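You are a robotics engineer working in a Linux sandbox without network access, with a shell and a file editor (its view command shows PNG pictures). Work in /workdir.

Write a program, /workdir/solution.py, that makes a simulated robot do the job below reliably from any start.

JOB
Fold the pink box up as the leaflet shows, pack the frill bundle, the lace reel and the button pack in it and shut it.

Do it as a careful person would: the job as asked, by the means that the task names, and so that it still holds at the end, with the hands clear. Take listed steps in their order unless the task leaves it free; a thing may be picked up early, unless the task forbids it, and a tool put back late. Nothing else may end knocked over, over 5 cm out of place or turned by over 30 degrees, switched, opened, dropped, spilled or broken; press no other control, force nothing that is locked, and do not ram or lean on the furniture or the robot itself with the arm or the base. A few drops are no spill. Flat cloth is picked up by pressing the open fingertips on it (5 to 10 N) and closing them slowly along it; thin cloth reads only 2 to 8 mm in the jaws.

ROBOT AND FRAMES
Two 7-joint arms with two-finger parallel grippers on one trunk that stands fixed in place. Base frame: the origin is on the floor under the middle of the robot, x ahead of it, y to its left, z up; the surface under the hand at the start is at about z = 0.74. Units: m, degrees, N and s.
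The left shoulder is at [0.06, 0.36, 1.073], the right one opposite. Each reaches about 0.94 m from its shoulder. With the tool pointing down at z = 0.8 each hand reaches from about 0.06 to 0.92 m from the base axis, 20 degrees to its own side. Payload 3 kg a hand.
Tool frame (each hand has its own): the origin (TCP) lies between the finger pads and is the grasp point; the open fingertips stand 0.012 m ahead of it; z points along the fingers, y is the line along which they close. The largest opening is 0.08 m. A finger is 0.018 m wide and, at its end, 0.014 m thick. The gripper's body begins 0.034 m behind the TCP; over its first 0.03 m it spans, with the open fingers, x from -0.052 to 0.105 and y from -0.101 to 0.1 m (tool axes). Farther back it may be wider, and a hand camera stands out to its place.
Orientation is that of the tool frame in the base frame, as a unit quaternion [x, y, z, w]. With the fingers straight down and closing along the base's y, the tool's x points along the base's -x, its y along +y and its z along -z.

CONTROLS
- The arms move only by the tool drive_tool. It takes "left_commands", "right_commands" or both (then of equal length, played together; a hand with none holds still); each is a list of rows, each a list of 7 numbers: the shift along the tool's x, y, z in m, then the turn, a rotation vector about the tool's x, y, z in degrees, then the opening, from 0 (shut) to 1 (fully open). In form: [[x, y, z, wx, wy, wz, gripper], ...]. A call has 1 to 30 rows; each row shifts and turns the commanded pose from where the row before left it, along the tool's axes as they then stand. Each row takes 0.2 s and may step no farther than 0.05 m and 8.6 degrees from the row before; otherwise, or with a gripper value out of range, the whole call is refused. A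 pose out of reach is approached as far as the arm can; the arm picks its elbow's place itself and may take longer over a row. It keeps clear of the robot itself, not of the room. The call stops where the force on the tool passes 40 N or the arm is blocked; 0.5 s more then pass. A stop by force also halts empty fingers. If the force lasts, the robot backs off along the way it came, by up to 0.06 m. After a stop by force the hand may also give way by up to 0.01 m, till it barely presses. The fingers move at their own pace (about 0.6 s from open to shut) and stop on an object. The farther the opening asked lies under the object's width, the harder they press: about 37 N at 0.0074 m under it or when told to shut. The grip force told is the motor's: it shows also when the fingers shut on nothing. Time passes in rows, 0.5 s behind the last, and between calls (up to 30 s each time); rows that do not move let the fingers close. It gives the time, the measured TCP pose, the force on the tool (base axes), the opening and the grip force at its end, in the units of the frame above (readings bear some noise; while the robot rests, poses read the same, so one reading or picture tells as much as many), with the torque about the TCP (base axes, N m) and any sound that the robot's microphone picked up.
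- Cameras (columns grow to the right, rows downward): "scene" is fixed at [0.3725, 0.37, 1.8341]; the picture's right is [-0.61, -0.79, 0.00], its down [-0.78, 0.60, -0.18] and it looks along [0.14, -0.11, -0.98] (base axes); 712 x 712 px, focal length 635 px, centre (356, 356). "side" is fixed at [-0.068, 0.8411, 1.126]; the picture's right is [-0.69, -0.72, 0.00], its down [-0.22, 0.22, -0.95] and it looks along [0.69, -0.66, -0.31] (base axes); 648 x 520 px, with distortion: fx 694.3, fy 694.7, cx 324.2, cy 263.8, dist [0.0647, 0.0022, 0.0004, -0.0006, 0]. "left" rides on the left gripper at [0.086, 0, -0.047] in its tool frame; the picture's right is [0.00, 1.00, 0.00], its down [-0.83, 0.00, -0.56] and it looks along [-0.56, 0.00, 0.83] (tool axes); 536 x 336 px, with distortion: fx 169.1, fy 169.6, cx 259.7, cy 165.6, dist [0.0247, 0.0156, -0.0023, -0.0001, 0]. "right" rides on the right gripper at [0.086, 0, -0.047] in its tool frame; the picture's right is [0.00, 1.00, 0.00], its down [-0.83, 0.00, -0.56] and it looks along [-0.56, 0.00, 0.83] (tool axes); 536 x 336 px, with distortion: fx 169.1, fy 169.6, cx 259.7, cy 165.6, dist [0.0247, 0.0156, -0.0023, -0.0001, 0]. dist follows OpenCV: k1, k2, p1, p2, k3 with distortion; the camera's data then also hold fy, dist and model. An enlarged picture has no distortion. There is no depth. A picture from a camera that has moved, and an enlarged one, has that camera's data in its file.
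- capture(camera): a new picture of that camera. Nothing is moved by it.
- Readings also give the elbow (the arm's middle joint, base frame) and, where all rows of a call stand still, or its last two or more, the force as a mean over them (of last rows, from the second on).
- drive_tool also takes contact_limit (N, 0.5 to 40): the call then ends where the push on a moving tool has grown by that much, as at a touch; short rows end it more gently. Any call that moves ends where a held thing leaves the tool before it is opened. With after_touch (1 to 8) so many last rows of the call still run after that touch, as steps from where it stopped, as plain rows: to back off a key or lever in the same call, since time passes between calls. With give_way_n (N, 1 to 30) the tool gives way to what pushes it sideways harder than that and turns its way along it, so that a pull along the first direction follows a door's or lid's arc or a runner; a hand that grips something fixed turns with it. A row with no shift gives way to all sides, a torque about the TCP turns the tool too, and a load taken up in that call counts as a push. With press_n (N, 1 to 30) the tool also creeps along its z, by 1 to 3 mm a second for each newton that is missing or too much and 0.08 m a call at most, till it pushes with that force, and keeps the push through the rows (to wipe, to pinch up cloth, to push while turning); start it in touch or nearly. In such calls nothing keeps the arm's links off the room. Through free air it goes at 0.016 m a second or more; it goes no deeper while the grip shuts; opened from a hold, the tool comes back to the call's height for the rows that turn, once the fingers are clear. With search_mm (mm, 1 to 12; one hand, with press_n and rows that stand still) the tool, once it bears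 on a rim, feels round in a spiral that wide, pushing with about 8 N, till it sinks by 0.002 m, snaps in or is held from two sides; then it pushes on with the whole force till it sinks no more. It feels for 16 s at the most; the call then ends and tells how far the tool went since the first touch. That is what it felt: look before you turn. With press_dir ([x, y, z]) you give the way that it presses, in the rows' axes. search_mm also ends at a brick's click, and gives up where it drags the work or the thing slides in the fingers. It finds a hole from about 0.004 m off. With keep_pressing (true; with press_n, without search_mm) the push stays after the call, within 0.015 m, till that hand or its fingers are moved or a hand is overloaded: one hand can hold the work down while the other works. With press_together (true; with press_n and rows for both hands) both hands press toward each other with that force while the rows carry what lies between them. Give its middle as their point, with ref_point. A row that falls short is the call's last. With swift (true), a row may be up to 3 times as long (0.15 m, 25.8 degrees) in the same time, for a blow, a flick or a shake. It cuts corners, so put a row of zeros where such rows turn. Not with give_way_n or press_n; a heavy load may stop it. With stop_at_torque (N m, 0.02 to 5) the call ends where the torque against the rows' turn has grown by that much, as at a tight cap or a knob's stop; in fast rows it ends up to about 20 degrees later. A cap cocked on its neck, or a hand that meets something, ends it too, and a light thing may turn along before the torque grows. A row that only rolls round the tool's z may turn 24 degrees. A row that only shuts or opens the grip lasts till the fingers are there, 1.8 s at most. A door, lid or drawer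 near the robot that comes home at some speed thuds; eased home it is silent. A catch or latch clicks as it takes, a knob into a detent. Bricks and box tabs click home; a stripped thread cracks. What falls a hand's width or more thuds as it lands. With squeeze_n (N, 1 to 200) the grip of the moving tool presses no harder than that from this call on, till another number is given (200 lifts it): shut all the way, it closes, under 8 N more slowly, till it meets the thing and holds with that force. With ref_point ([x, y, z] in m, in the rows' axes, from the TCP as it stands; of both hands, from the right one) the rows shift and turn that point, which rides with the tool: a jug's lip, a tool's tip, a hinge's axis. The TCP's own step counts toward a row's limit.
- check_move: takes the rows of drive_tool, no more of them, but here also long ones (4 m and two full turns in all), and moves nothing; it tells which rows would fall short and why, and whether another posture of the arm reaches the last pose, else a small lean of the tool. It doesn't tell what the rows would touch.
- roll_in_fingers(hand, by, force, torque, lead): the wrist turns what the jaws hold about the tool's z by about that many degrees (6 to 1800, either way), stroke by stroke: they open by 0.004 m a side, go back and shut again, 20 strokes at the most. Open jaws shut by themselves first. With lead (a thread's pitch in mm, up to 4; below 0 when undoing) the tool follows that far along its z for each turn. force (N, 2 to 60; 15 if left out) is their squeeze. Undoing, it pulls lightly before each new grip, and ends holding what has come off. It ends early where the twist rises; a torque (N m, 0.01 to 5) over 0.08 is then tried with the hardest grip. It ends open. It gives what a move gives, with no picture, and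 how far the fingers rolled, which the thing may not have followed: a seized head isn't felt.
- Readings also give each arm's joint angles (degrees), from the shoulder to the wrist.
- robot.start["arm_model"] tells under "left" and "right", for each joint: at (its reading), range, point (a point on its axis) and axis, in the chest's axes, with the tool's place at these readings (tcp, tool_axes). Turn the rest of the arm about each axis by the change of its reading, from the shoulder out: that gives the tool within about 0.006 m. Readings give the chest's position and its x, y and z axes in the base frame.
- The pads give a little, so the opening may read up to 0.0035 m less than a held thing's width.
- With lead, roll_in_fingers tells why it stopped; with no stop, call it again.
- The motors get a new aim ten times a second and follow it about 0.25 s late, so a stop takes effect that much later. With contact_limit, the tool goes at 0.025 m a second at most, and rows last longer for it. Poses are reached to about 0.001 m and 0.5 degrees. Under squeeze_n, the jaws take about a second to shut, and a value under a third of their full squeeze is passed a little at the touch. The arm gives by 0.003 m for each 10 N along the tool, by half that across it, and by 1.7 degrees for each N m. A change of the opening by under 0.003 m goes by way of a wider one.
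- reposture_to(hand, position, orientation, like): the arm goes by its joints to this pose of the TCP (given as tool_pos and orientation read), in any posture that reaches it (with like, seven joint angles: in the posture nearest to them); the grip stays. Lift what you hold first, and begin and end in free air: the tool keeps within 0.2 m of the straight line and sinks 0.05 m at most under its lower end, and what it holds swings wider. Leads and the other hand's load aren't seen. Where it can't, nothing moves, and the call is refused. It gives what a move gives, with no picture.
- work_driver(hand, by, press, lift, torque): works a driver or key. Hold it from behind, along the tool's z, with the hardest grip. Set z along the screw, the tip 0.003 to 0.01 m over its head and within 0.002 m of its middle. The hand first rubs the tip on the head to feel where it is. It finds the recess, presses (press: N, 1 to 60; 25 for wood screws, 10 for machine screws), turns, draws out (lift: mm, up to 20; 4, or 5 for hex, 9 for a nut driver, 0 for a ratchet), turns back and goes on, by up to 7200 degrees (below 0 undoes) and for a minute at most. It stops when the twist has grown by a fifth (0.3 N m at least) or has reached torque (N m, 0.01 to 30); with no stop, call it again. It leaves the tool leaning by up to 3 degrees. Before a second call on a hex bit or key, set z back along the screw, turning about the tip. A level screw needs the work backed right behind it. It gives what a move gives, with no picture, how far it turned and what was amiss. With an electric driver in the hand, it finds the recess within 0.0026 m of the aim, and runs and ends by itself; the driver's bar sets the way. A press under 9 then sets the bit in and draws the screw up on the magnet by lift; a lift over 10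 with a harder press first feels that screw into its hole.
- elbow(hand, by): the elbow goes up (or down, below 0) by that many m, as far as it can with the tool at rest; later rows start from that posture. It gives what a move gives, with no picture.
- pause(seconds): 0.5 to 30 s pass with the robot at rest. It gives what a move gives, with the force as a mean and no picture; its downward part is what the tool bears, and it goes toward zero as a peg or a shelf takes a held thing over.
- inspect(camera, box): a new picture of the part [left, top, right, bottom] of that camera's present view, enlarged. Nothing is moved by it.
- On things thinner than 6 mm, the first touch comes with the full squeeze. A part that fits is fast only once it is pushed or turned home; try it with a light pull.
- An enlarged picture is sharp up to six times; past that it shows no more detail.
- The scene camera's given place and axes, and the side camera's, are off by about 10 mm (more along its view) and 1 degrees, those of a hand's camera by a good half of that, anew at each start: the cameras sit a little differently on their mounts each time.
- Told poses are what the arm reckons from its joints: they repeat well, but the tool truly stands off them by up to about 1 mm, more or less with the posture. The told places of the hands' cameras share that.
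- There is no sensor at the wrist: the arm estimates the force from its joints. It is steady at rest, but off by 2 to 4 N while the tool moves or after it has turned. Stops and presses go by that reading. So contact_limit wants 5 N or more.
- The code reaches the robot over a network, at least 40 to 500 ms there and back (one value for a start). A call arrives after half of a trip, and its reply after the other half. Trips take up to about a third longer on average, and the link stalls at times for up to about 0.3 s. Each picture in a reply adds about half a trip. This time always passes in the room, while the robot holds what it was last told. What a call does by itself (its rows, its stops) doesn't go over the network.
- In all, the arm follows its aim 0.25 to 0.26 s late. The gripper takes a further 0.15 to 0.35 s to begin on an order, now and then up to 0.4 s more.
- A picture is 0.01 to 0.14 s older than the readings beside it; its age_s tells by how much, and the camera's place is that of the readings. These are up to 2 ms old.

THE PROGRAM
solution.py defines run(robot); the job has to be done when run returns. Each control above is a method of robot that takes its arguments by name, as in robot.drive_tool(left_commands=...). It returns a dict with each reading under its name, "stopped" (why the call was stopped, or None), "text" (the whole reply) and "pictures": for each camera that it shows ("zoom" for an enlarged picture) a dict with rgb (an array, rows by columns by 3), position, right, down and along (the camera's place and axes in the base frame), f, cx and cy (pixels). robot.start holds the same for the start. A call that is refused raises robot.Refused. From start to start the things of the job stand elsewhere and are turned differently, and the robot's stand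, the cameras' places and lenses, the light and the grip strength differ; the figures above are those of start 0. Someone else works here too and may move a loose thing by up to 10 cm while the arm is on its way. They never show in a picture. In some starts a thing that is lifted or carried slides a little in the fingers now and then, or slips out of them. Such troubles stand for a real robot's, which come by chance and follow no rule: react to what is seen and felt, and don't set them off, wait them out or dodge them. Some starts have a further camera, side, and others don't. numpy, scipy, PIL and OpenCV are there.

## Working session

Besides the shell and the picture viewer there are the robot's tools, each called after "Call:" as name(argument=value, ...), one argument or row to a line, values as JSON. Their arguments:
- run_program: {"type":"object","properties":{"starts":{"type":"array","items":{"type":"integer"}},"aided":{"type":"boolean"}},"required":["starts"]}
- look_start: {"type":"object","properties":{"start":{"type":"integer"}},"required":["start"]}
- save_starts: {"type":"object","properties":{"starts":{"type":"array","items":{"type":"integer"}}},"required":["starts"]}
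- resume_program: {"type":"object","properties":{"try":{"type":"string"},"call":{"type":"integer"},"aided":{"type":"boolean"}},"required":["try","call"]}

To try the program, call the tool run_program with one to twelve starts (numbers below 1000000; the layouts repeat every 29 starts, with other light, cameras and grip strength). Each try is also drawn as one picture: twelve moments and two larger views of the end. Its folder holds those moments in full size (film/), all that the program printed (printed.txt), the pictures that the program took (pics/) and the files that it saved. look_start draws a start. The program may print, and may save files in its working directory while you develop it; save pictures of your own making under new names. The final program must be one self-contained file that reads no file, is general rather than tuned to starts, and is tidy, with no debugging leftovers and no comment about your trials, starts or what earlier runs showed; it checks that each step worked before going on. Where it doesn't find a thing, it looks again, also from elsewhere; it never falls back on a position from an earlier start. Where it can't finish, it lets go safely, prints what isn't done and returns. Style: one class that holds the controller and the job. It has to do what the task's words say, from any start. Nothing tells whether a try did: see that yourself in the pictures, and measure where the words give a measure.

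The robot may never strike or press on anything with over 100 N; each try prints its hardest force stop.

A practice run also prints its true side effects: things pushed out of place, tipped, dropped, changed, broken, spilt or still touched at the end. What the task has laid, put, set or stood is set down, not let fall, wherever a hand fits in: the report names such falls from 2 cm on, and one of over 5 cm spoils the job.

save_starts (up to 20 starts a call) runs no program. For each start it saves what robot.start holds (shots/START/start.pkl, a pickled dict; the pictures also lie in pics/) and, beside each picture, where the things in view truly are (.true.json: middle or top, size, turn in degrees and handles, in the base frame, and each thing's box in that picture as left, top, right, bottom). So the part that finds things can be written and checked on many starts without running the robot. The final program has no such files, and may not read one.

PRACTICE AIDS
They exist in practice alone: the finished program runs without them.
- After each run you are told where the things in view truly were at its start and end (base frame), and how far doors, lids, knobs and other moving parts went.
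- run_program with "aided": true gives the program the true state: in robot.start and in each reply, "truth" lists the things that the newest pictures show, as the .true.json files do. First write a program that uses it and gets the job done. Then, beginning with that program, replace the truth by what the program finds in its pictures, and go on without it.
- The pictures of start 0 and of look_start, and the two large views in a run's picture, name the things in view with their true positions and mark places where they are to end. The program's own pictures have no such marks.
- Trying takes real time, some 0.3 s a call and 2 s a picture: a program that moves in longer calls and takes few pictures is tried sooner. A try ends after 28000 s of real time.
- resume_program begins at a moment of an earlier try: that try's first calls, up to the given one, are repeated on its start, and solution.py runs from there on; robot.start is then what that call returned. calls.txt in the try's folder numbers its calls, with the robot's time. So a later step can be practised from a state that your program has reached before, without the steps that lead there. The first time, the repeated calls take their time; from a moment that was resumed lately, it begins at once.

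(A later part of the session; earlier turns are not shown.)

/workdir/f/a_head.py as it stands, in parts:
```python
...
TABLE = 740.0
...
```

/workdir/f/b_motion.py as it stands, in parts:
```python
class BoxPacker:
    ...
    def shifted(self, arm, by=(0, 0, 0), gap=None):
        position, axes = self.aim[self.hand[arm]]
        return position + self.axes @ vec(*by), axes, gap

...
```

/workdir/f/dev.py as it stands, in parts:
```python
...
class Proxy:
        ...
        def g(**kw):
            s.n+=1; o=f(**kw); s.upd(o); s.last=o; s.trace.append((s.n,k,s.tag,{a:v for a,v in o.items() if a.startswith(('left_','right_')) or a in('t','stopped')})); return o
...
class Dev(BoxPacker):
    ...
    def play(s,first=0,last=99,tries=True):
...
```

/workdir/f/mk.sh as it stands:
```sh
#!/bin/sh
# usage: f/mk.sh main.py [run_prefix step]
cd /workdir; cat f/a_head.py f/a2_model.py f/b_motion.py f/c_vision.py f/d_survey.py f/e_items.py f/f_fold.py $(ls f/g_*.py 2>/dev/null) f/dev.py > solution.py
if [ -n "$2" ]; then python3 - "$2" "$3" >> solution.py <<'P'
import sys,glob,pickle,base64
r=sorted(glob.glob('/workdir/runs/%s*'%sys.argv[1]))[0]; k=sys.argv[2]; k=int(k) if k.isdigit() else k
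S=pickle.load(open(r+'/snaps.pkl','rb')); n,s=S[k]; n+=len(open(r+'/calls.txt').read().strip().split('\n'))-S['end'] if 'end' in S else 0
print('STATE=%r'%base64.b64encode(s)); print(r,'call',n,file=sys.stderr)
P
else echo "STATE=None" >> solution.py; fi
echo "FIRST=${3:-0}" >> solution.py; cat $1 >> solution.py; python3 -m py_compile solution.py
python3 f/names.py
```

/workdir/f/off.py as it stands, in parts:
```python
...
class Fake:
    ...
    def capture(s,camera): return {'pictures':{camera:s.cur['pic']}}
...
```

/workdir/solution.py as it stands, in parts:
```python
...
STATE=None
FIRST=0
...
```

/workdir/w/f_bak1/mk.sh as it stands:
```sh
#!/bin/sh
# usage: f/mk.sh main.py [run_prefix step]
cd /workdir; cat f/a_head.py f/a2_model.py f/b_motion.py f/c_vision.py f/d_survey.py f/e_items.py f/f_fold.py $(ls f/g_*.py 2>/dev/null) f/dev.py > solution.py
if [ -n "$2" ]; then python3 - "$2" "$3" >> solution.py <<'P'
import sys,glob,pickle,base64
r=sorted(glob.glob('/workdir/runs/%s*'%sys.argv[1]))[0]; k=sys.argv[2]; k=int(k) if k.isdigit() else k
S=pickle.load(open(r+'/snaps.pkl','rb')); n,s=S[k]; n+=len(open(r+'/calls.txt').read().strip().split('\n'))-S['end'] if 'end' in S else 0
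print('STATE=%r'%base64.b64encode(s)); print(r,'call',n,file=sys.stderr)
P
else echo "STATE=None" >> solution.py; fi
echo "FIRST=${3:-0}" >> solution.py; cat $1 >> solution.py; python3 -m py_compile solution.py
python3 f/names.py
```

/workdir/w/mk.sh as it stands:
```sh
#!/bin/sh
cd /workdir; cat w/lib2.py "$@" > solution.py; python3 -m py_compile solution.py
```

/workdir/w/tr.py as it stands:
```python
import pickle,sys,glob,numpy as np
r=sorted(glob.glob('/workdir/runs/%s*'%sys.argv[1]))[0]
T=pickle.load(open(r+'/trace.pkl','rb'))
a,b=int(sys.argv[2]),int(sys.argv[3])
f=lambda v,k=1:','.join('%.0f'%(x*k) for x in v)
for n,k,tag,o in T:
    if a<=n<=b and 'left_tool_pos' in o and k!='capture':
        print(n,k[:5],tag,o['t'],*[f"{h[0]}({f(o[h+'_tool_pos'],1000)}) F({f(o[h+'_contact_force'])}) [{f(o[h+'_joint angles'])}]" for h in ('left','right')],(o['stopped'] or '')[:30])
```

Call:
run_program(
  starts=[59,61,62,63,65,68],
  aided=true,
)

```text
start 59: the program ran to its end; ended at 888 s after 453 calls; force stops 0; side effects: none; picture: runs/105_start59/film.png
truly, at the start (base frame, m): pink box middle [0.589, 0.149, 0.741], turned 172.0 degrees; frill bundle middle [0.434, 0.408, 0.75], turned 158.0 degrees; pink box inside top [0.589, 0.148, 0.743], turned 172.0 degrees; lace reel middle [0.454, -0.42, 0.75], turned -168.0 degrees; button pack middle [0.606, -0.362, 0.75], turned -61.0 degrees; pink box front wall middle [0.605, 0.256, 0.741], turned to -0.0 degrees (shut 90.0, open 0.0); pink box wall top middle [0.61, 0.286, 0.741], turned to -0.0 degrees (shut 90.0, open 0.0); pink box inner wall middle [0.614, 0.315, 0.741], turned to -0.0 degrees (shut 90.0, open 0.0); pink box lid flap middle [0.544, -0.157, 0.741], turned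 to 0.0 degrees (shut 90.0, open 0.0); pink box left front ear middle [0.732, 0.237, 0.741], turned to -0.0 degrees (shut 90.0, open 0.0); pink box left side middle [0.716, 0.13, 0.741], turned to 0.0 degrees (shut 90.0, open 0.0); pink box right front ear middle [0.478, 0.274, 0.741], turned to -0.0 degrees (shut 90.0, open 0.0); box leaflet middle [0.867, 0.087, 0.873], turned -92.0 degrees; pink box lid middle [0.558, -0.06, 0.741], turned to 0.0 degrees (shut 90.0, open 0.0); pink box right side middle [0.463, 0.168, 0.741], turned to 0.0 degrees (shut 90.0, open 0.0); pink box right lid wing middle [0.442, -0.046, 0.741], turned to 0.0 degrees (shut 90.0, open 0.0)
truly, at the end (base frame, m): pink box middle [0.479, 0.032, 0.741], turned -180.0 degrees; frill bundle middle [0.513, 0.052, 0.753], turned 0.0 degrees; pink box inside top [0.479, 0.031, 0.743], turned -180.0 degrees; lace reel middle [0.515, -0.012, 0.753], turned 103.0 degrees; button pack middle [0.429, -0.002, 0.753], turned 91.0 degrees; pink box wall top middle [0.479, 0.111, 0.795], turned to 81.0 degrees (shut 90.0, open 0.0); pink box front wall middle [0.479, 0.114, 0.768], turned to 89.5 degrees (shut 90.0, open 0.0); pink box inner wall middle [0.479, 0.107, 0.769], turned to 98.1 degrees (shut 90.0, open 0.0); pink box lid flap middle [0.479, 0.103, 0.77], turned to 86.6 degrees (shut 90.0, open 0.0); pink box left front ear middle [0.551, 0.111, 0.768], turned to 89.6 degrees (shut 90.0, open 0.0); pink box right front ear middle [0.406, 0.11, 0.768], turned to 89.6 degrees (shut 90.0, open 0.0); pink box lid middle [0.479, 0.025, 0.793], turned to 93.1 degrees (shut 90.0, open 0.0); pink box left lid wing middle [0.577, 0.029, 0.773], turned to 89.0 degrees (shut 90.0, open 0.0); pink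 box right lid wing middle [0.381, 0.028, 0.773], turned to 88.0 degrees (shut 90.0, open 0.0); pink box left side middle [0.581, 0.033, 0.768], turned to 89.6 degrees (shut 90.0, open 0.0); pink box right side middle [0.377, 0.032, 0.768], turned to 89.4 degrees (shut 90.0, open 0.0)
truly, parts that move: pink box front wall turns from 90 (shut) to 0 (open) degrees: -0 at the start, -0 to 90.5 on the way, 89.5 at the end; pink box wall top turns from 90 (shut) to 0 (open) degrees: -0 at the start, -0 to 98.1 on the way, 81 at the end; pink box inner wall turns from 90 (shut) to 0 (open) degrees: -0 at the start, -0 to 110 on the way, 98.1 at the end; pink box lid flap turns from 90 (shut) to 0 (open) degrees: 0 at the start, 0 to 106.6 on the way, 86.6 at the end; pink box left front ear turns from 90 (shut) to 0 (open) degrees: -0 at the start, -26.1 to 144.6 on the way, 89.6 at the end; pink box left side turns from 90 (shut) to 0 (open) degrees: 0 at the start, -0.1 to 145.7 on the way, 89.6 at the end; pink box right front ear turns from 90 (shut) to 0 (open) degrees: -0 at the start, -23.5 to 143.4 on the way, 89.6 at the end; pink box lid turns from 90 (shut) to 0 (open) degrees: 0 at the start, -0.7 to 93.1 on the way, 93.1 at the end
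0; 1;   frill z368 0.71 e[-10.6  -2.2   0.2]
2; 58 64 3; 53 59 4; 5; 6; 7; 8; 9; 10; clicks 2 11;   look 0.93 e[ 1.1 -1.2  0.1] bw=9/8 lid=2/3 fl=75/62 
12; 59 66 13; 53 58 14; 15; 16;   look 0.98 e[ 2.1 -1.8 -0.1] bw=40/39 lid=4/5 fl=52/61 
17; 18;   look 0.97 e[ 3.1 -1.4  0.4] fl=52/61 BAD
19;   look 0.99 e[ 3.7 -1.8  0.2] fl=52/61 BAD
20; t 887.4 calls 453 bench [np.float64(480.0), np.float64(480.0), np.float64(480.0)] fw=90 wt=81 iw=98 bw=88 lid=93 fl=87 sF=90 wF=89 eFf=90 eFb=90 sN=89 wN=88 eNf=90 eNb=90 |1,-1 y-0 t0

start 61: the program ran to its end; ended at 863 s after 435 calls; force stops 0; side effects: none; picture: runs/105_start61/film.png
truly, at the start (base frame, m): pink box middle [0.549, 0.118, 0.741], turned 178.0 degrees; frill bundle middle [0.517, 0.48, 0.75], turned 144.0 degrees; pink box inside top [0.549, 0.116, 0.743], turned 178.0 degrees; lace reel middle [0.446, -0.406, 0.75], turned 121.0 degrees; button pack middle [0.524, -0.302, 0.75], turned 101.0 degrees; pink box lid flap middle [0.54, -0.192, 0.741], turned to 0.0 degrees (shut 90.0, open 0.0); pink box right lid wing middle [0.425, -0.093, 0.741], turned to 0.0 degrees (shut 90.0, open 0.0); pink box lid middle [0.543, -0.094, 0.741], turned to 0.0 degrees (shut 90.0, open 0.0); pink box left front ear middle [0.68, 0.221, 0.741], turned to -0.0 degrees (shut 90.0, open 0.0); pink box front wall middle [0.552, 0.226, 0.741], turned to -0.0 degrees (shut 90.0, open 0.0); pink box left side middle [0.677, 0.114, 0.741], turned to 0.0 degrees (shut 90.0, open 0.0); pink box wall top middle [0.553, 0.256, 0.741], turned to -0.0 degrees (shut 90.0, open 0.0); pink box inner wall middle [0.554, 0.285, 0.741], turned to -0.0 degrees (shut 90.0, open 0.0); pink box left lid wing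 middle [0.66, -0.101, 0.741], turned to 0.0 degrees (shut 90.0, open 0.0); pink box right back ear middle [0.418, 0.014, 0.741], turned to 0.0 degrees (shut 90.0, open 0.0); pink box back wall middle [0.546, 0.009, 0.741], turned to -0.0 degrees (shut 90.0, open 0.0)
truly, at the end (base frame, m): pink box middle [0.479, 0.033, 0.741], turned -180.0 degrees; frill bundle middle [0.512, 0.05, 0.753], turned 1.0 degrees; pink box inside top [0.479, 0.031, 0.743], turned -180.0 degrees; lace reel middle [0.515, -0.013, 0.753], turned 30.0 degrees; button pack middle [0.43, 0.001, 0.753], turned -90.0 degrees; pink box wall top middle [0.478, 0.111, 0.795], turned to 81.0 degrees (shut 90.0, open 0.0); pink box front wall middle [0.478, 0.114, 0.768], turned to 89.5 degrees (shut 90.0, open 0.0); pink box inner wall middle [0.478, 0.107, 0.769], turned to 98.1 degrees (shut 90.0, open 0.0); pink box lid flap middle [0.478, 0.103, 0.771], turned to 87.0 degrees (shut 90.0, open 0.0); pink box left front ear middle [0.551, 0.111, 0.768], turned to 89.6 degrees (shut 90.0, open 0.0); pink box right front ear middle [0.406, 0.111, 0.768], turned to 89.6 degrees (shut 90.0, open 0.0); pink box lid middle [0.479, 0.026, 0.794], turned to 92.7 degrees (shut 90.0, open 0.0); pink box left lid wing middle [0.577, 0.029, 0.774], turned to 88.0 degrees (shut 90.0, open 0.0); pink box right lid wing middle [0.381, 0.028, 0.774], turned to 88.2 degrees (shut 90.0, open 0.0); pink box left side middle [0.581, 0.033, 0.768], turned to 89.3 degrees (shut 90.0, open 0.0); pink box right side middle [0.377, 0.032, 0.768], turned to 89.3 degrees (shut 90.0, open 0.0)
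truly, parts that move: pink box lid flap turns from 90 (shut) to 0 (open) degrees: 0 at the start, 0 to 106.4 on the way, 87 at the end; pink box right lid wing turns from 90 (shut) to 0 (open) degrees: 0 at the start, -0.1 to 150.4 on the way, 88.2 at the end; pink box lid turns from 90 (shut) to 0 (open) degrees: 0 at the start, -0.7 to 92.7 on the way, 92.7 at the end; pink box left front ear turns from 90 (shut) to 0 (open) degrees: -0 at the start, -25.9 to 144.9 on the way, 89.6 at the end; pink box front wall turns from 90 (shut) to 0 (open) degrees: -0 at the start, -0 to 90.5 on the way, 89.5 at the end; pink box left side turns from 90 (shut) to 0 (open) degrees: 0 at the start, 0 to 145.6 on the way, 89.3 at the end; pink box wall top turns from 90 (shut) to 0 (open) degrees: -0 at the start, -0 to 98.2 on the way, 81 at the end; pink box inner wall turns from 90 (shut) to 0 (open) degrees: -0 at the start, -0 to 109.5 on the way, 98.1 at the end
0; 1; 2; 59 65 3; 54 58 4; 5; 6; 7; 8; 9; 10; clicks 2 11;   look 0.99 e[ 0.7 -0.6  0.2] bw=4/2 lid=8/10 fl=74/61 
12; 59 64 13; 52 57 14; 15; 16; 17;   frill z189 0.90 e[ 4.5  5.3 -0.5]
  frill z121 0.88 e[3.7 4.2 0.1]
18; 19; 20; t 863.0 calls 435 bench [np.float64(480.0), np.float64(480.0), np.float64(480.0)] fw=90 wt=81 iw=98 bw=88 lid=93 fl=87 sF=89 wF=88 eFf=90 eFb=90 sN=89 wN=88 eNf=90 eNb=90 |0,-1 y0 t0

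start 62: the program ran to its end; ended at 979 s after 468 calls; force stops 0; side effects: none; picture: runs/105_start62/film.png
truly, at the start (base frame, m): pink box middle [0.536, 0.17, 0.741], turned 180.0 degrees; frill bundle middle [0.489, 0.57, 0.75], turned -129.0 degrees; pink box inside top [0.536, 0.169, 0.743], turned 180.0 degrees; lace reel middle [0.389, -0.344, 0.75], turned 78.0 degrees; button pack middle [0.488, -0.236, 0.75], turned 142.0 degrees; pink box wall top middle [0.536, 0.308, 0.741], turned to -0.0 degrees (shut 90.0, open 0.0); pink box front wall middle [0.536, 0.279, 0.741], turned to -0.0 degrees (shut 90.0, open 0.0); pink box inner wall middle [0.536, 0.338, 0.741], turned to -0.0 degrees (shut 90.0, open 0.0); pink box right front ear middle [0.408, 0.278, 0.741], turned to -0.0 degrees (shut 90.0, open 0.0); pink box left front ear middle [0.664, 0.278, 0.741], turned to -0.0 degrees (shut 90.0, open 0.0); pink box right side middle [0.408, 0.171, 0.741], turned to 0.0 degrees (shut 90.0, open 0.0); pink box lid flap middle [0.536, -0.139, 0.741], turned to 0.0 degrees (shut 90.0, open 0.0); pink box left side middle [0.664, 0.17, 0.741], turned to 0.0 degrees (shut 90.0, open 0.0); pink box lid middle [0.536, -0.041, 0.741], turned to 0.0 degrees (shut 90.0, open 0.0); pink box back wall middle [0.536, 0.062, 0.741], turned to -0.0 degrees (shut 90.0, open 0.0); pink box right lid wing middle [0.418, -0.044, 0.741], turned to 0.0 degrees (shut 90.0, open 0.0)
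truly, at the end (base frame, m): pink box middle [0.479, 0.033, 0.741], turned -179.0 degrees; frill bundle middle [0.509, 0.052, 0.753], turned 1.0 degrees; pink box inside top [0.479, 0.031, 0.743], turned -179.0 degrees; lace reel middle [0.515, -0.011, 0.753], turned -10.0 degrees; button pack middle [0.43, 0.0, 0.753], turned 91.0 degrees; pink box wall top middle [0.478, 0.111, 0.795], turned to 80.4 degrees (shut 90.0, open 0.0); pink box front wall middle [0.478, 0.115, 0.768], turned to 89.5 degrees (shut 90.0, open 0.0); pink box inner wall middle [0.478, 0.107, 0.77], turned to 98.7 degrees (shut 90.0, open 0.0); pink box lid flap middle [0.478, 0.103, 0.771], turned to 86.9 degrees (shut 90.0, open 0.0); pink box left front ear middle [0.55, 0.112, 0.768], turned to 89.6 degrees (shut 90.0, open 0.0); pink box right front ear middle [0.406, 0.11, 0.768], turned to 89.6 degrees (shut 90.0, open 0.0); pink box lid middle [0.479, 0.026, 0.794], turned to 92.9 degrees (shut 90.0, open 0.0); pink box left lid wing middle [0.577, 0.03, 0.773], turned to 88.5 degrees (shut 90.0, open 0.0); pink box right lid wing middle [0.382, 0.027, 0.773], turned to 88.0 degrees (shut 90.0, open 0.0); pink box left side middle [0.581, 0.034, 0.768], turned to 89.5 degrees (shut 90.0, open 0.0); pink box right side middle [0.378, 0.031, 0.768], turned to 89.4 degrees (shut 90.0, open 0.0)
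truly, parts that move: pink box wall top turns from 90 (shut) to 0 (open) degrees: -0 at the start, -0 to 98.2 on the way, 80.4 at the end; pink box front wall turns from 90 (shut) to 0 (open) degrees: -0 at the start, -0 to 90.5 on the way, 89.5 at the end; pink box inner wall turns from 90 (shut) to 0 (open) degrees: -0 at the start, -0 to 109 on the way, 98.7 at the end; pink box right front ear turns from 90 (shut) to 0 (open) degrees: -0 at the start, -20 to 144.9 on the way, 89.6 at the end; pink box left front ear turns from 90 (shut) to 0 (open) degrees: -0 at the start, -27.9 to 144.3 on the way, 89.6 at the end; pink box right side turns from 90 (shut) to 0 (open) degrees: 0 at the start, 0 to 145.1 on the way, 89.4 at the end; pink box lid flap turns from 90 (shut) to 0 (open) degrees: 0 at the start, 0 to 106.5 on the way, 86.9 at the end; pink box left side turns from 90 (shut) to 0 (open) degrees: 0 at the start, 0 to 146.4 on the way, 89.5 at the end
0; 1; Trying again, as the fingers shut at 0 mm.
2; 59 66 3; 52 59 4;   look 0.96 e[ 0.3 -0.9  0.1] sF=88/86 sN=20/28 
5; 6; 7; 8; 9; 10; clicks 2 11;   look 0.92 e[-0.4 -0.1 -0.2] bw=10/8 lid=3/5 fl=73/62 
12; 60 66 13; 51 58 14; 15; 16;   look 0.99 e[ 0.4 -2.3  0.4] bw=39/37 lid=7/8 fl=100/61 
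17; 18; 19; 20; t 978.7 calls 468 bench [np.float64(480.0), np.float64(480.0), np.float64(480.0)] fw=90 wt=80 iw=99 bw=88 lid=93 fl=87 sF=90 wF=88 eFf=90 eFb=90 sN=89 wN=88 eNf=90 eNb=90 |0,-1 y0 t0

start 63: the program ran to its end; ended at 1061 s after 490 calls; force stops 0; side effects: none; picture: runs/105_start63/film.png
truly, at the start (base frame, m): pink box middle [0.501, 0.164, 0.741], turned 175.0 degrees; frill bundle middle [0.463, 0.423, 0.75], turned -59.0 degrees; pink box inside top [0.501, 0.162, 0.743], turned 175.0 degrees; lace reel middle [0.442, -0.303, 0.75], turned 168.0 degrees; button pack middle [0.609, -0.188, 0.75], turned -98.0 degrees; pink box left lid wing middle [0.599, -0.06, 0.741], turned to 0.0 degrees (shut 90.0, open 0.0); pink box lid flap middle [0.473, -0.144, 0.741], turned to 0.0 degrees (shut 90.0, open 0.0); pink box lid middle [0.482, -0.046, 0.741], turned to 0.0 degrees (shut 90.0, open 0.0); pink box front wall middle [0.511, 0.272, 0.741], turned to -0.0 degrees (shut 90.0, open 0.0); pink box wall top middle [0.514, 0.302, 0.741], turned to -0.0 degrees (shut 90.0, open 0.0); pink box left back ear middle [0.619, 0.045, 0.741], turned to 0.0 degrees (shut 90.0, open 0.0); pink box right front ear middle [0.384, 0.283, 0.741], turned to -0.0 degrees (shut 90.0, open 0.0); pink box inner wall middle [0.516, 0.331, 0.741], turned to -0.0 degrees (shut 90.0, open 0.0); pink box right side middle [0.374, 0.176, 0.741], turned to 0.0 degrees (shut 90.0, open 0.0); pink box back wall middle [0.491, 0.056, 0.741], turned to -0.0 degrees (shut 90.0, open 0.0); pink box left front ear middle [0.638, 0.26, 0.741], turned to -0.0 degrees (shut 90.0, open 0.0)
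truly, at the end (base frame, m): pink box middle [0.48, 0.035, 0.741], turned -179.0 degrees; frill bundle middle [0.51, 0.055, 0.753], turned -180.0 degrees; pink box inside top [0.48, 0.033, 0.743], turned -179.0 degrees; lace reel middle [0.518, -0.006, 0.753], turned 78.0 degrees; button pack middle [0.432, 0.007, 0.753], turned 90.0 degrees; pink box wall top middle [0.479, 0.114, 0.795], turned to 80.9 degrees (shut 90.0, open 0.0); pink box front wall middle [0.479, 0.117, 0.768], turned to 89.5 degrees (shut 90.0, open 0.0); pink box inner wall middle [0.479, 0.11, 0.77], turned to 98.3 degrees (shut 90.0, open 0.0); pink box lid flap middle [0.479, 0.105, 0.771], turned to 86.9 degrees (shut 90.0, open 0.0); pink box left front ear middle [0.551, 0.114, 0.768], turned to 89.6 degrees (shut 90.0, open 0.0); pink box right front ear middle [0.406, 0.113, 0.768], turned to 89.6 degrees (shut 90.0, open 0.0); pink box lid middle [0.48, 0.028, 0.794], turned to 92.9 degrees (shut 90.0, open 0.0); pink box left lid wing middle [0.577, 0.032, 0.773], turned to 89.3 degrees (shut 90.0, open 0.0); pink box right lid wing middle [0.382, 0.03, 0.773], turned to 88.0 degrees (shut 90.0, open 0.0); pink box left side middle [0.581, 0.036, 0.768], turned to 89.7 degrees (shut 90.0, open 0.0); pink box right side middle [0.378, 0.034, 0.768], turned to 89.4 degrees (shut 90.0, open 0.0)
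truly, parts that move: pink box left lid wing turns from 90 (shut) to 0 (open) degrees: 0 at the start, -0.1 to 152.1 on the way, 89.3 at the end; pink box lid flap turns from 90 (shut) to 0 (open) degrees: 0 at the start, 0 to 107.2 on the way, 86.9 at the end; pink box lid turns from 90 (shut) to 0 (open) degrees: 0 at the start, -1.9 to 92.9 on the way, 92.9 at the end; pink box front wall turns from 90 (shut) to 0 (open) degrees: -0 at the start, -0 to 90.4 on the way, 89.5 at the end; pink box wall top turns from 90 (shut) to 0 (open) degrees: -0 at the start, -0 to 97.9 on the way, 80.9 at the end; pink box left back ear turns from 90 (shut) to 0 (open) degrees: 0 at the start, -27.8 to 144.3 on the way, 89.5 at the end; pink box right front ear turns from 90 (shut) to 0 (open) degrees: -0 at the start, -22.7 to 143.7 on the way, 89.6 at the end; pink box inner wall turns from 90 (shut) to 0 (open) degrees: -0 at the start, -0 to 109.5 on the way, 98.3 at the end
0; 1;   frill z368 0.79 e[-0.2  7.1  1.3]
  frill z368 0.74 e[0.4 7.1 0.7]
  frill z368 0.78 e[0.  7.2 1.1]
2; 58 64 3; 52 58 4; 5; 6; 7; 8; 9; 10; clicks 2 11;   look 0.92 e[-0.2  0.3  0. ] bw=12/12 lid=-1/-0 fl=72/62 
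12; 58 65 13; 56 58 14; 15; 16; 17;   frill z190 0.85 e[-1.   7.5  1.2]
  frill none 0.16
  frill z189 0.82 e[-1.7  9.3  1.5]
  frill z189 0.85 e[-1.5  4.4 -2.6]
  frill z120 0.72 e[-1.1  5.6 -3.9]
  STOP 382: F(-308,-24,42) F(-1,2,2) g22.2 L(280,-20,190) F(0,0,-0) g79.9 fw=90 wt=81 iw=98 bw=40 fl=62 sF=90 wF=89 eFf=90 eFb=86 sN=89 wN=85 eNf=90 eNb=85 |1,0 y-0 t0
    []
Trying again, as stopped in row 11 (left hand): the held thing left the tool; the commanded pose is now the measured one.
Nothing was put back, as the frill bundle slipped from the fingers.
  look 1.00 e[ 0.7  0.8 -0. ] wt=90/81 
18; 19; 20; t 1059.9 calls 490 bench [np.float64(480.0), np.float64(480.0), np.float64(480.0)] bw=88 lid=93 fl=87 eFb=90 wN=88 eNb=90 |-1,1 y-0 t0

start 65: the program ran to its end; ended at 1078 s after 455 calls; force stops 0; side effects: none; picture: runs/105_start65/film.png
truly, at the start (base frame, m): pink box middle [0.57, 0.013, 0.741], turned -178.0 degrees; frill bundle middle [0.475, 0.328, 0.75], turned -22.0 degrees; pink box inside top [0.57, 0.011, 0.743], turned -178.0 degrees; lace reel middle [0.471, -0.384, 0.75], turned 48.0 degrees; button pack middle [0.426, -0.513, 0.75], turned 109.0 degrees; pink box front wall middle [0.567, 0.121, 0.741], turned to -0.0 degrees (shut 90.0, open 0.0); pink box wall top middle [0.566, 0.151, 0.741], turned to -0.0 degrees (shut 90.0, open 0.0); pink box inner wall middle [0.565, 0.181, 0.741], turned to -0.0 degrees (shut 90.0, open 0.0); pink box lid flap middle [0.579, -0.297, 0.741], turned to 0.0 degrees (shut 90.0, open 0.0); pink box left front ear middle [0.695, 0.124, 0.741], turned to -0.0 degrees (shut 90.0, open 0.0); pink box right front ear middle [0.439, 0.117, 0.741], turned to -0.0 degrees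 (shut 90.0, open 0.0); pink box left side middle [0.698, 0.017, 0.741], turned to 0.0 degrees (shut 90.0, open 0.0); pink box right side middle [0.442, 0.009, 0.741], turned to 0.0 degrees (shut 90.0, open 0.0); pink box lid middle [0.576, -0.198, 0.741], turned to 0.0 degrees (shut 90.0, open 0.0); pink box right lid wing middle [0.459, -0.205, 0.741], turned to 0.0 degrees (shut 90.0, open 0.0); pink box back wall middle [0.573, -0.095, 0.741], turned to -0.0 degrees (shut 90.0, open 0.0)
truly, at the end (base frame, m): pink box middle [0.478, 0.038, 0.741], turned -179.0 degrees; frill bundle middle [0.51, 0.055, 0.753], turned -178.0 degrees; pink box inside top [0.478, 0.036, 0.743], turned -179.0 degrees; lace reel middle [0.513, -0.007, 0.753], turned -42.0 degrees; button pack middle [0.428, 0.005, 0.753], turned -90.0 degrees; pink box wall top middle [0.478, 0.116, 0.795], turned to 80.8 degrees (shut 90.0, open 0.0); pink box front wall middle [0.478, 0.119, 0.768], turned to 89.5 degrees (shut 90.0, open 0.0); pink box inner wall middle [0.478, 0.112, 0.77], turned to 98.3 degrees (shut 90.0, open 0.0); pink box lid flap middle [0.478, 0.108, 0.771], turned to 86.9 degrees (shut 90.0, open 0.0); pink box left front ear middle [0.55, 0.117, 0.768], turned to 89.6 degrees (shut 90.0, open 0.0); pink box right front ear middle [0.405, 0.115, 0.768], turned to 89.6 degrees (shut 90.0, open 0.0); pink box lid middle [0.478, 0.031, 0.794], turned to 92.9 degrees (shut 90.0, open 0.0); pink box left lid wing middle [0.576, 0.035, 0.773], turned to 89.6 degrees (shut 90.0, open 0.0); pink box left side middle [0.58, 0.039, 0.768], turned to 89.4 degrees (shut 90.0, open 0.0); pink box right lid wing middle [0.381, 0.033, 0.773], turned to 88.0 degrees (shut 90.0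, open 0.0); pink box right side middle [0.377, 0.037, 0.768], turned to 89.4 degrees (shut 90.0, open 0.0)
truly, parts that move: pink box front wall turns from 90 (shut) to 0 (open) degrees: -0 at the start, -0 to 90.5 on the way, 89.5 at the end; pink box wall top turns from 90 (shut) to 0 (open) degrees: -0 at the start, -0 to 97.9 on the way, 80.8 at the end; pink box inner wall turns from 90 (shut) to 0 (open) degrees: -0 at the start, -0 to 110 on the way, 98.3 at the end; pink box lid flap turns from 90 (shut) to 0 (open) degrees: 0 at the start, 0 to 107.1 on the way, 86.9 at the end; pink box left front ear turns from 90 (shut) to 0 (open) degrees: -0 at the start, -23 to 147.2 on the way, 89.6 at the end; pink box right front ear turns from 90 (shut) to 0 (open) degrees: -0 at the start, -17.1 to 142.1 on the way, 89.6 at the end; pink box left side turns from 90 (shut) to 0 (open) degrees: 0 at the start, 0 to 144.6 on the way, 89.4 at the end; pink box right side turns from 90 (shut) to 0 (open) degrees: 0 at the start, -0.4 to 143.9 on the way, 89.4 at the end
0;   frill z367 0.63 e[4.5 9.3 1.3]
1;   frill z188 0.90 e[3.4 7.1 0.4]
  frill z367 0.86 e[ 0.9 10.1  1.8]
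  frill z367 0.86 e[ 0.9 11.   1.5]
2; 57 63 3; 54 59 4; 5; 6; 7; 8; 9; 10; clicks 2 11;   look 0.92 e[ 0.6 -1.2 -0.3] bw=7/7 lid=6/7 fl=73/62 
12; 59 66 13; 52 58 14; 15; 16; 17;   frill z188 0.84 e[1.4 6.8 0.5]
  frill z121 0.73 e[ 0.9  4.4 -2.5]
18; 19; 20; t 1076.5 calls 455 bench [np.float64(480.0), np.float64(480.0), np.float64(480.0)] fw=90 wt=81 iw=98 bw=88 lid=93 fl=87 sF=89 wF=90 eFf=90 eFb=90 sN=89 wN=88 eNf=90 eNb=90 |2,-0 y-0 t0

start 68: the program ran to its end; ended at 852 s after 431 calls; force stops 0; side effects: none; picture: runs/105_start68/film.png
truly, at the start (base frame, m): pink box middle [0.682, 0.025, 0.741], turned 173.0 degrees; frill bundle middle [0.607, 0.262, 0.75], turned -134.0 degrees; pink box inside top [0.682, 0.023, 0.743], turned 173.0 degrees; lace reel middle [0.665, -0.52, 0.75], turned 109.0 degrees; button pack middle [0.507, -0.533, 0.75], turned -63.0 degrees; pink box right front ear middle [0.569, 0.148, 0.741], turned to -0.0 degrees (shut 90.0, open 0.0); pink box right side middle [0.555, 0.041, 0.741], turned to 0.0 degrees (shut 90.0, open 0.0); pink box lid flap middle [0.642, -0.283, 0.741], turned to 0.0 degrees (shut 90.0, open 0.0); pink box front wall middle [0.696, 0.132, 0.741], turned to -0.0 degrees (shut 90.0, open 0.0); pink box wall top middle [0.7, 0.162, 0.741], turned to -0.0 degrees (shut 90.0, open 0.0); pink box inner wall middle [0.703, 0.191, 0.741], turned to -0.0 degrees (shut 90.0, open 0.0); pink box right back ear middle [0.541, -0.066, 0.741], turned to 0.0 degrees (shut 90.0, open 0.0); pink box lid middle [0.655, -0.185, 0.741], turned to 0.0 degrees (shut 90.0, open 0.0); pink box right lid wing middle [0.538, -0.173, 0.741], turned to 0.0 degrees (shut 90.0, open 0.0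); pink box back wall middle [0.668, -0.083, 0.741], turned to -0.0 degrees (shut 90.0, open 0.0); pink box left front ear middle [0.823, 0.115, 0.741], turned to -0.0 degrees (shut 90.0, open 0.0)
truly, at the end (base frame, m): pink box middle [0.515, 0.033, 0.741], turned -179.0 degrees; frill bundle middle [0.545, 0.051, 0.753], turned 4.0 degrees; pink box inside top [0.515, 0.031, 0.743], turned -179.0 degrees; lace reel middle [0.552, -0.01, 0.753], turned 20.0 degrees; button pack middle [0.466, 0.0, 0.753], turned 91.0 degrees; pink box wall top middle [0.514, 0.112, 0.795], turned to 81.2 degrees (shut 90.0, open 0.0); pink box front wall middle [0.514, 0.115, 0.768], turned to 89.5 degrees (shut 90.0, open 0.0); pink box inner wall middle [0.514, 0.108, 0.769], turned to 98.0 degrees (shut 90.0, open 0.0); pink box lid flap middle [0.514, 0.103, 0.771], turned to 87.1 degrees (shut 90.0, open 0.0); pink box left front ear middle [0.587, 0.112, 0.768], turned to 89.6 degrees (shut 90.0, open 0.0); pink box right front ear middle [0.442, 0.111, 0.768], turned to 89.6 degrees (shut 90.0, open 0.0); pink box lid middle [0.515, 0.026, 0.794], turned to 92.7 degrees (shut 90.0, open 0.0); pink box left lid wing middle [0.613, 0.03, 0.773], turned to 88.9 degrees (shut 90.0, open 0.0); pink box right lid wing middle [0.418, 0.028, 0.773], turned to 88.0 degrees (shut 90.0, open 0.0); pink box left side middle [0.617, 0.034, 0.768], turned to 89.8 degrees (shut 90.0, open 0.0); pink box right side middle [0.413, 0.032, 0.768], turned to 89.4 degrees (shut 90.0, open 0.0)
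truly, parts that move: pink box right front ear turns from 90 (shut) to 0 (open) degrees: -0 at the start, -22.2 to 143.3 on the way, 89.6 at the end; pink box right side turns from 90 (shut) to 0 (open) degrees: 0 at the start, -1.8 to 145.9 on the way, 89.4 at the end; pink box lid flap turns from 90 (shut) to 0 (open) degrees: 0 at the start, 0 to 106.7 on the way, 87.1 at the end; pink box front wall turns from 90 (shut) to 0 (open) degrees: -0 at the start, -0 to 90.5 on the way, 89.5 at the end; pink box wall top turns from 90 (shut) to 0 (open) degrees: -0 at the start, -0 to 98.3 on the way, 81.2 at the end; pink box inner wall turns from 90 (shut) to 0 (open) degrees: -0 at the start, -0 to 106.9 on the way, 98 at the end; pink box right back ear turns from 90 (shut) to 0 (open) degrees: 0 at the start, -22.4 to 141 on the way, 89.5 at the end; pink box lid turns from 90 (shut) to 0 (open) degrees: 0 at the start, -0.7 to 92.7 on the way, 92.7 at the end
0; 1; 2; 59 65 3; 56 58 4; 5; 6; 7; 8; 9; 10; clicks 2 11;   look 0.94 e[-0.2 -2.2  0.1] bw=9/7 lid=2/6 fl=76/61 
12; 58 64 13; 53 56 14; 15; 16;   look 0.98 e[-0.  -2.2  0.4] wt=66/81 bw=36/36 lid=12/9 fl=100/61 
17; 18; 19; 20; t 851.6 calls 431 bench [np.float64(515.0), np.float64(515.0), np.float64(515.0)] fw=90 wt=81 iw=98 bw=88 lid=93 fl=87 sF=90 wF=89 eFf=90 eFb=90 sN=89 wN=88 eNf=90 eNb=90 |-0,-1 y-0 t0
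```

```bash
cd /workdir; grep -h -B2 "Trying again, as stopped.*left the tool\|slipped" runs/*/printed.txt | grep -v "^--\|^    \[" | cut -c1-150 | head -40; grep -l "left the tool" runs/*/printed.txt; cd w; python3 tr.py 105_start63 374 384 | cut -c1-110;  python3 tr.py 104_start78 446 455 | cut -c1-150
```

```text
  STOP 25: F(-127,-270,42) F(1,0,-0) g16.2 L(0,270,110) F(1,-1,4) g80.1  |1,0 y0 t0
Trying again, as stopped in row 7 (left hand): the held thing left the tool; the commanded pose is now the measured one.
Nothing was put back, as the frill bundle slipped from the fingers.
60 65 3; 52 59 4; 5; 6; 7; 8; 9; 10; clicks 2 11; 12; 16 64 13; 52 59 14; 15; 16; 17; 18; 19;   STOP 454: F(-280,-20,190) F(0,1,-3) g79.8 L(490,21,42)
Trying again, as stopped in row 1 (right hand): the held thing left the tool; the commanded pose is now the measured one.
Nothing was put back, as the button pack slipped from the fingers.
  STOP 382: F(-308,-24,42) F(-1,2,2) g22.2 L(280,-20,190) F(0,0,-0) g79.9 fw=90 wt=81 iw=98 bw=40 fl=62 sF=90 wF=89 eFf=90 eFb=86 sN=89 wN=85 eNf=90 e
Trying again, as stopped in row 11 (left hand): the held thing left the tool; the commanded pose is now the measured one.
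Nothing was put back, as the frill bundle slipped from the fingers.
runs/041_start20/printed.txt
runs/048_start9/printed.txt
runs/064_start9/printed.txt
runs/090_start37/printed.txt
runs/104_start78/printed.txt
runs/105_start63/printed.txt
375 drive 17 819.8 l(454,363,814) F(0,1,1) [11,9,-10,157,6,14,-6] r(460,-280,942) F(1,-0,-1) [10,-12,1,153,0,3
377 drive 17 821.5 l(455,364,812) F(-1,1,0) [10,10,-10,156,6,14,-8] r(460,-280,942) F(-1,-0,-1) [10,-12,1,153,
378 drive 17 824.4 l(454,364,762) F(0,0,1) [6,20,-4,154,11,6,-12] r(460,-280,942) F(0,2,-0) [10,-12,1,153,0,38
379 drive 17 826.6 l(455,364,761) F(1,-1,1) [6,20,-4,154,11,6,-12] r(460,-280,942) F(1,1,-0) [10,-12,1,153,0,3
380 drive 17 828.0 l(455,364,794) F(2,-0,1) [9,13,-8,156,8,11,-9] r(460,-280,942) F(1,0,-1) [10,-12,1,153,0,38
381 drive 17 829.0 l(455,364,794) F(1,0,2) [9,13,-8,156,8,11,-9] r(464,-278,942) F(-1,1,-2) [10,-11,1,152,0,38
382 drive 17 831.9 l(457,309,794) F(2,1,2) [4,14,3,155,-4,11,-45] r(464,-278,942) F(0,0,-0) [10,-11,1,152,0,38
383 drive 17 833.9 l(457,310,794) F(2,2,0) [3,14,3,155,-4,11,-45] r(464,-278,942) F(-1,1,-1) [10,-11,1,152,0,3
384 drive 17 835.7 l(456,310,839) F(2,2,0) [2,4,5,156,-2,19,-47] r(464,-278,986) F(0,-0,-0) [10,-16,1,150,0,46
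446 drive 19 946.3 l(412,278,942) F(-0,0,-2) [13,-20,0,161,0,38,-77] r(455,-490,882) F(-1,0,-1) [-32,-1,14,153,1,28,-19] 
448 drive 19 948.5 l(413,278,942) F(-1,-0,-1) [13,-20,0,161,0,38,-77] r(455,-490,814) F(-2,-0,-1) [-31,11,11,153,-8,16,-12] 
450 drive 19 950.5 l(412,278,942) F(-0,0,-1) [13,-20,0,161,0,38,-77] r(455,-490,812) F(-2,-0,1) [-31,12,11,153,-8,16,-12] 
451 drive 19 953.3 l(412,278,942) F(-0,0,-4) [13,-20,0,161,0,38,-77] r(456,-491,761) F(1,1,-0) [-26,22,5,150,-14,8,-8] 
452 drive 19 955.5 l(412,278,942) F(-0,-0,-3) [13,-20,0,161,0,38,-77] r(455,-491,760) F(1,1,-0) [-26,22,5,150,-14,8,-8] 
453 drive 19 956.9 l(413,278,942) F(0,0,-3) [13,-20,0,161,0,38,-77] r(456,-491,794) F(1,-1,-1) [-30,15,9,152,-11,13,-10] 
454 drive 19 958.0 l(412,279,942) F(1,0,-3) [13,-20,0,162,0,38,-77] r(456,-491,794) F(1,-1,-1) [-30,15,9,152,-11,13,-10] stopped in row 1 (right hand)
455 drive 19 960.0 l(412,279,942) F(1,1,-3) [13,-20,0,162,0,38,-77] r(456,-491,794) F(1,-1,-1) [-30,15,9,152,-11,13,-10] 
```

```bash
cd /workdir/f; cat > m2.py <<'P'
class Drop(Dev):
    at={'frill bundle':30,'lace reel':25,'button pack':45}
    def move(s,arm,*path,**kw):
        if s.held and kw.get('swing')==6 and path[-1][0][2]>TABLE+85 and s.held[1] in s.at:
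            d=s.at.pop(s.held[1]); p=s.aim[s.hand[arm]][0]; g=path[-1]; v=(p-g[0])*(1,1,0); v=v/np.linalg.norm(v)
            super().move(arm,*path[:-1],(g[0]+d*v,g[1],None),**kw)
            super().move(arm,s.shifted(arm,gap=80),still=2); super().move(arm,s.shifted(arm,gap=0),still=2)
            T=s.robot.capture(camera='scene')['truth']; T=s.robot.T[s.held[1]]
            print('DROP',s.held[1],s.axes.T@(np.multiply(T['centre'],1000)-s.origin),T.get('tilt'))
            raise RuntimeError('induced')
        super().move(arm,*path,**kw)
def run(robot):
    d=Drop(robot,STATE); d.play(FIRST)
P
./mk.sh f/m2.py 105_start68 17
```

```text
/workdir/runs/105_start68 call 323
```

Call:
resume_program(
  try="105_start68",
  call=323,
  aided=true,
)

```text
start 68: the program ran to its end; ended at 1253 s after 441 calls; force stops 0; side effects: box buttons was dropped, not set down; lace reel was let fall 4 cm into its place; button pack was let fall 6 cm into its place; picture: runs/106_start68/film.png
truly, at the start (base frame, m): pink box middle [0.682, 0.025, 0.741], turned 173.0 degrees; frill bundle middle [0.607, 0.262, 0.75], turned -134.0 degrees; pink box inside top [0.682, 0.023, 0.743], turned 173.0 degrees; lace reel middle [0.665, -0.52, 0.75], turned 109.0 degrees; button pack middle [0.507, -0.533, 0.75], turned -63.0 degrees; pink box right front ear middle [0.569, 0.148, 0.741], turned to -0.0 degrees (shut 90.0, open 0.0); pink box right side middle [0.555, 0.041, 0.741], turned to 0.0 degrees (shut 90.0, open 0.0); pink box lid flap middle [0.642, -0.283, 0.741], turned to 0.0 degrees (shut 90.0, open 0.0); pink box front wall middle [0.696, 0.132, 0.741], turned to -0.0 degrees (shut 90.0, open 0.0); pink box wall top middle [0.7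, 0.162, 0.741], turned to -0.0 degrees (shut 90.0, open 0.0); pink box inner wall middle [0.703, 0.191, 0.741], turned to -0.0 degrees (shut 90.0, open 0.0); pink box right back ear middle [0.541, -0.066, 0.741], turned to 0.0 degrees (shut 90.0, open 0.0); pink box lid middle [0.655, -0.185, 0.741], turned to 0.0 degrees (shut 90.0, open 0.0); pink box right lid wing middle [0.538, -0.173, 0.741], turned to 0.0 degrees (shut 90.0, open 0.0); pink box back wall middle [0.668, -0.083, 0.741], turned to -0.0 degrees (shut 90.0, open 0.0); pink box left front ear middle [0.823, 0.115, 0.741], turned to -0.0 degrees (shut 90.0, open 0.0)
truly, at the end (base frame, m): pink box middle [0.513, 0.0, 0.741], turned -90.0 degrees; frill bundle middle [0.499, 0.025, 0.753], turned -82.0 degrees; pink box inside top [0.514, 0.0, 0.743], turned -90.0 degrees; lace reel middle [0.557, 0.036, 0.753], turned 108.0 degrees; button pack middle [0.539, -0.079, 0.763], turned -177.0 degrees; pink box right lid wing middle [0.681, -0.099, 0.842], turned to 85.8 degrees (shut 90.0, open 0.0); pink box left lid wing middle [0.682, 0.097, 0.842], turned to 89.0 degrees (shut 90.0, open 0.0); pink box right side middle [0.512, -0.102, 0.768], turned to 88.7 degrees (shut 90.0, open 0.0); pink box left side middle [0.513, 0.102, 0.768], turned to 89.9 degrees (shut 90.0, open 0.0); pink box right front ear middle [0.434, -0.072, 0.769], turned to 89.8 degrees (shut 90.0, open 0.0); pink box left front ear middle [0.434, 0.073, 0.768], turned to 89.6 degrees (shut 90.0, open 0.0); pink box right back ear middle [0.594, -0.073, 0.769], turned to 84.1 degrees (shut 90.0, open 0.0); pink box left back ear middle [0.593, 0.072, 0.768], turned to 85.7 degrees (shut 90.0, open 0.0); pink box wall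 top middle [0.434, 0.001, 0.795], turned to 81.4 degrees (shut 90.0, open 0.0); pink box lid flap middle [0.743, 0.0, 0.899], turned to 61.3 degrees (shut 90.0, open 0.0); pink box inner wall middle [0.438, 0.001, 0.769], turned to 97.7 degrees (shut 90.0, open 0.0)
truly, parts that move: pink box right front ear turns from 90 (shut) to 0 (open) degrees: -0 at the start, -22.2 to 143.3 on the way, 89.8 at the end; pink box right side turns from 90 (shut) to 0 (open) degrees: 0 at the start, -1.8 to 145.9 on the way, 88.7 at the end; pink box lid flap turns from 90 (shut) to 0 (open) degrees: 0 at the start, 0 to 106.7 on the way, 61.3 at the end; pink box front wall turns from 90 (shut) to 0 (open) degrees: -0 at the start, -0 to 90.5 on the way, 89.5 at the end; pink box wall top turns from 90 (shut) to 0 (open) degrees: -0 at the start, -0 to 98.3 on the way, 81.4 at the end; pink box inner wall turns from 90 (shut) to 0 (open) degrees: -0 at the start, -0 to 106.9 on the way, 97.7 at the end; pink box right back ear turns from 90 (shut) to 0 (open) degrees: 0 at the start, -22.4 to 141 on the way, 84.1 at the end; pink box lid turns from 90 (shut) to 0 (open) degrees: 0 at the start, -0.7 to 22.5 on the way, 8.4 at the end
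to none 0.11
  butto z367 0.32 e[  4.5 -10.   -0.5]
  butto none 0.28
  butto none 0.11
  butto z367 0.33 e[10.4 -5.1  0.1]
  butto none 0.28
  butto none 0.11
  butto z367 0.33 e[ 2.7 -8.4  4.6]
  butto none 0.28
  butto none 0.11
  butto z368 0.32 e[12.6 -8.4  3.7]
Trying again, as the button pack does not lie where it is seen.
  look 0.98 e[ 2.5 -0.8  0.2] wt=105/81 iw=86/98 fl=100/61 
  butto none 0.28
  butto none 0.11
  butto z368 0.31 e[ 4.5 -8.5  0.5]
  butto none 0.28
  butto none 0.11
  butto z367 0.31 e[ 8.6 -6.3  4.5]
  butto none 0.28
  butto none 0.10
  butto z368 0.32 e[ 8.7 -5.4  1.1]
  butto none 0.28
  butto none 0.11
  butto z367 0.31 e[ 8.  -5.3  1.7]
  butto none 0.28
  butto none 0.11
  butto z367 0.32 e[ 9.1 -8.   5.6]
  butto none 0.28
  butto none 0.11
  butto z368 0.33 e[10.7 -8.3  1.2]
  butto none 0.28
  butto none 0.11
  butto z368 0.32 e[ 8.1 -5.8  2.1]
  butto none 0.28
  butto none 0.11
  butto z367 0.33 e[ 9.8 -8.4  5.2]
  butto none 0.28
  butto none 0.11
  butto z368 0.31 e[ 9.1 -5.1  0.4]
  butto none 0.28
  butto none 0.11
  butto z368 0.31 e[  4.5 -10.   -1.3]
  butto none 0.28
  butto none 0.11
  butto z368 0.32 e[ 7.9 -5.1  0.7]
  butto none 0.28
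  butto none 0.10
  butto z367 0.32 e[ 3.  -7.3  3.3]
Trying again, as the button pack does not lie where it is seen.
  look 0.99 e[ 2.  -0.9  0.2] wt=109/81 iw=81/98 fl=100/61 
  butto none 0.28
  butto none 0.11
  butto z368 0.32 e[  4.2 -11.9   0.2]
  butto none 0.28
  butto none 0.11
  butto z368 0.32 e[11.5 -5.  -0.2]
  butto none 0.29
  butto none 0.11
  butto z368 0.33 e[ 2.8 -9.2  2.5]
  butto none 0.27
  butto none 0.11
  butto z368 0.31 e[ 8.9 -7.6  5.6]
  butto none 0.29
  butto none 0.12
  butto z368 0.32 e[ 8.3 -6.8  3.9]
  butto none 0.28
  butto none 0.11
  butto z368 0.32 e[  3.3 -11.9  -0. ]
  butto none 0.28
  butto none 0.11
  butto z368 0.32 e[  4.4 -11.7  -0.5]
  butto none 0.28
  butto none 0.11
  butto z368 0.32 e[ 8.7 -5.1  0.7]
  butto none 0.28
  butto none 0.11
  butto z368 0.32 e[11.9 -9.6  3.9]
  butto none 0.29
  butto none 0.11
  butto z369 0.32 e[  4.4 -11.1  -1.1]
  butto none 0.28
  butto none 0.11
  butto z368 0.32 e[  4.6 -11.6  -0.7]
  butto none 0.28
  butto none 0.11
  butto z368 0.31 e[13.7 -9.3  3.9]
FAILED the button pack does not lie where it is seen
t 1252.9 calls 441 bench [np.float64(515.0), np.float64(515.0), np.float64(515.0)] fw=90 wt=81 iw=98 bw=35 lid=8 fl=61 sF=90 wF=89 eFf=90 eFb=86 sN=89 wN=86 eNf=90 eNb=84 |-1,-2 y-0 t0
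```

```bash
cd /workdir; grep -v "butto none\|butto z36" runs/106_start68/printed.txt | cut -c1-170 | head -40; ls runs/106_start68/pics | wc -l; ls runs/106_start68/film
```

```text
17; DROP frill bundle [-58.5  -8.6  32. ] 29
Trying again, as induced.
Nothing was put back, as the frill bundle slipped from the fingers.
  look 0.96 e[ 2.1 -0.8  0. ] fl=100/61 
  frill none 0.02
  frill none 0.18
  frill z368 0.47 e[  4.4   1.5 -13.1]
  frill z121 0.31 e[-17.8 -18.2 -89.5]
  frill z189 0.72 e[  6.   -1.4 -23. ]
  frill z121 0.34 e[ -1.6  -9.  -89.9]
  frill z190 0.74 e[  7.8   3.3 -24.5]
  frill z121 0.60 e[  2.7   1.1 -10.7]
  look 0.86 e[ 2.5 -0.5 -0.2] fl=100/61 
18; DROP lace reel [-12.1  46.5  13. ] 0
Trying again, as induced.
Nothing was put back, as the lace reel slipped from the fingers.
  settle 1 [0.4 2.1] [0.6 0.8]
  look 0.99 e[ 1.2 -1.6  0.3] wt=92/81 fl=100/61 
  lace  none 0.09
  look 0.87 e[ 2.5 -0.6  0. ] wt=93/81 fl=100/61 
19; DROP button pack [78.3 24.4 23. ] 90
Trying again, as induced.
Nothing was put back, as the button pack slipped from the fingers.
  look 0.99 e[ 1.8 -1.1  0.1] wt=100/81 fl=100/61 
Trying again, as the button pack does not lie where it is seen.
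  look 0.98 e[ 2.5 -0.8  0.2] wt=105/81 iw=86/98 fl=100/61 
Trying again, as the button pack does not lie where it is seen.
  look 0.99 e[ 2.  -0.9  0.2] wt=109/81 iw=81/98 fl=100/61 
FAILED the button pack does not lie where it is seen
t 1252.9 calls 441 bench [np.float64(515.0), np.float64(515.0), np.float64(515.0)] fw=90 wt=81 iw=98 bw=35 lid=8 fl=61 sF=90 wF=89 eFf=90 eFb=86 sN=89 wN=86 eNf=90 eNb=84
460
00_0s.png
01_36s.png
02_91s.png
03_135s.png
04_223s.png
05_312s.png
06_476s.png
07_655s.png
08_793s.png
09_914s.png
10_1126s.png
11_1253s.png
```

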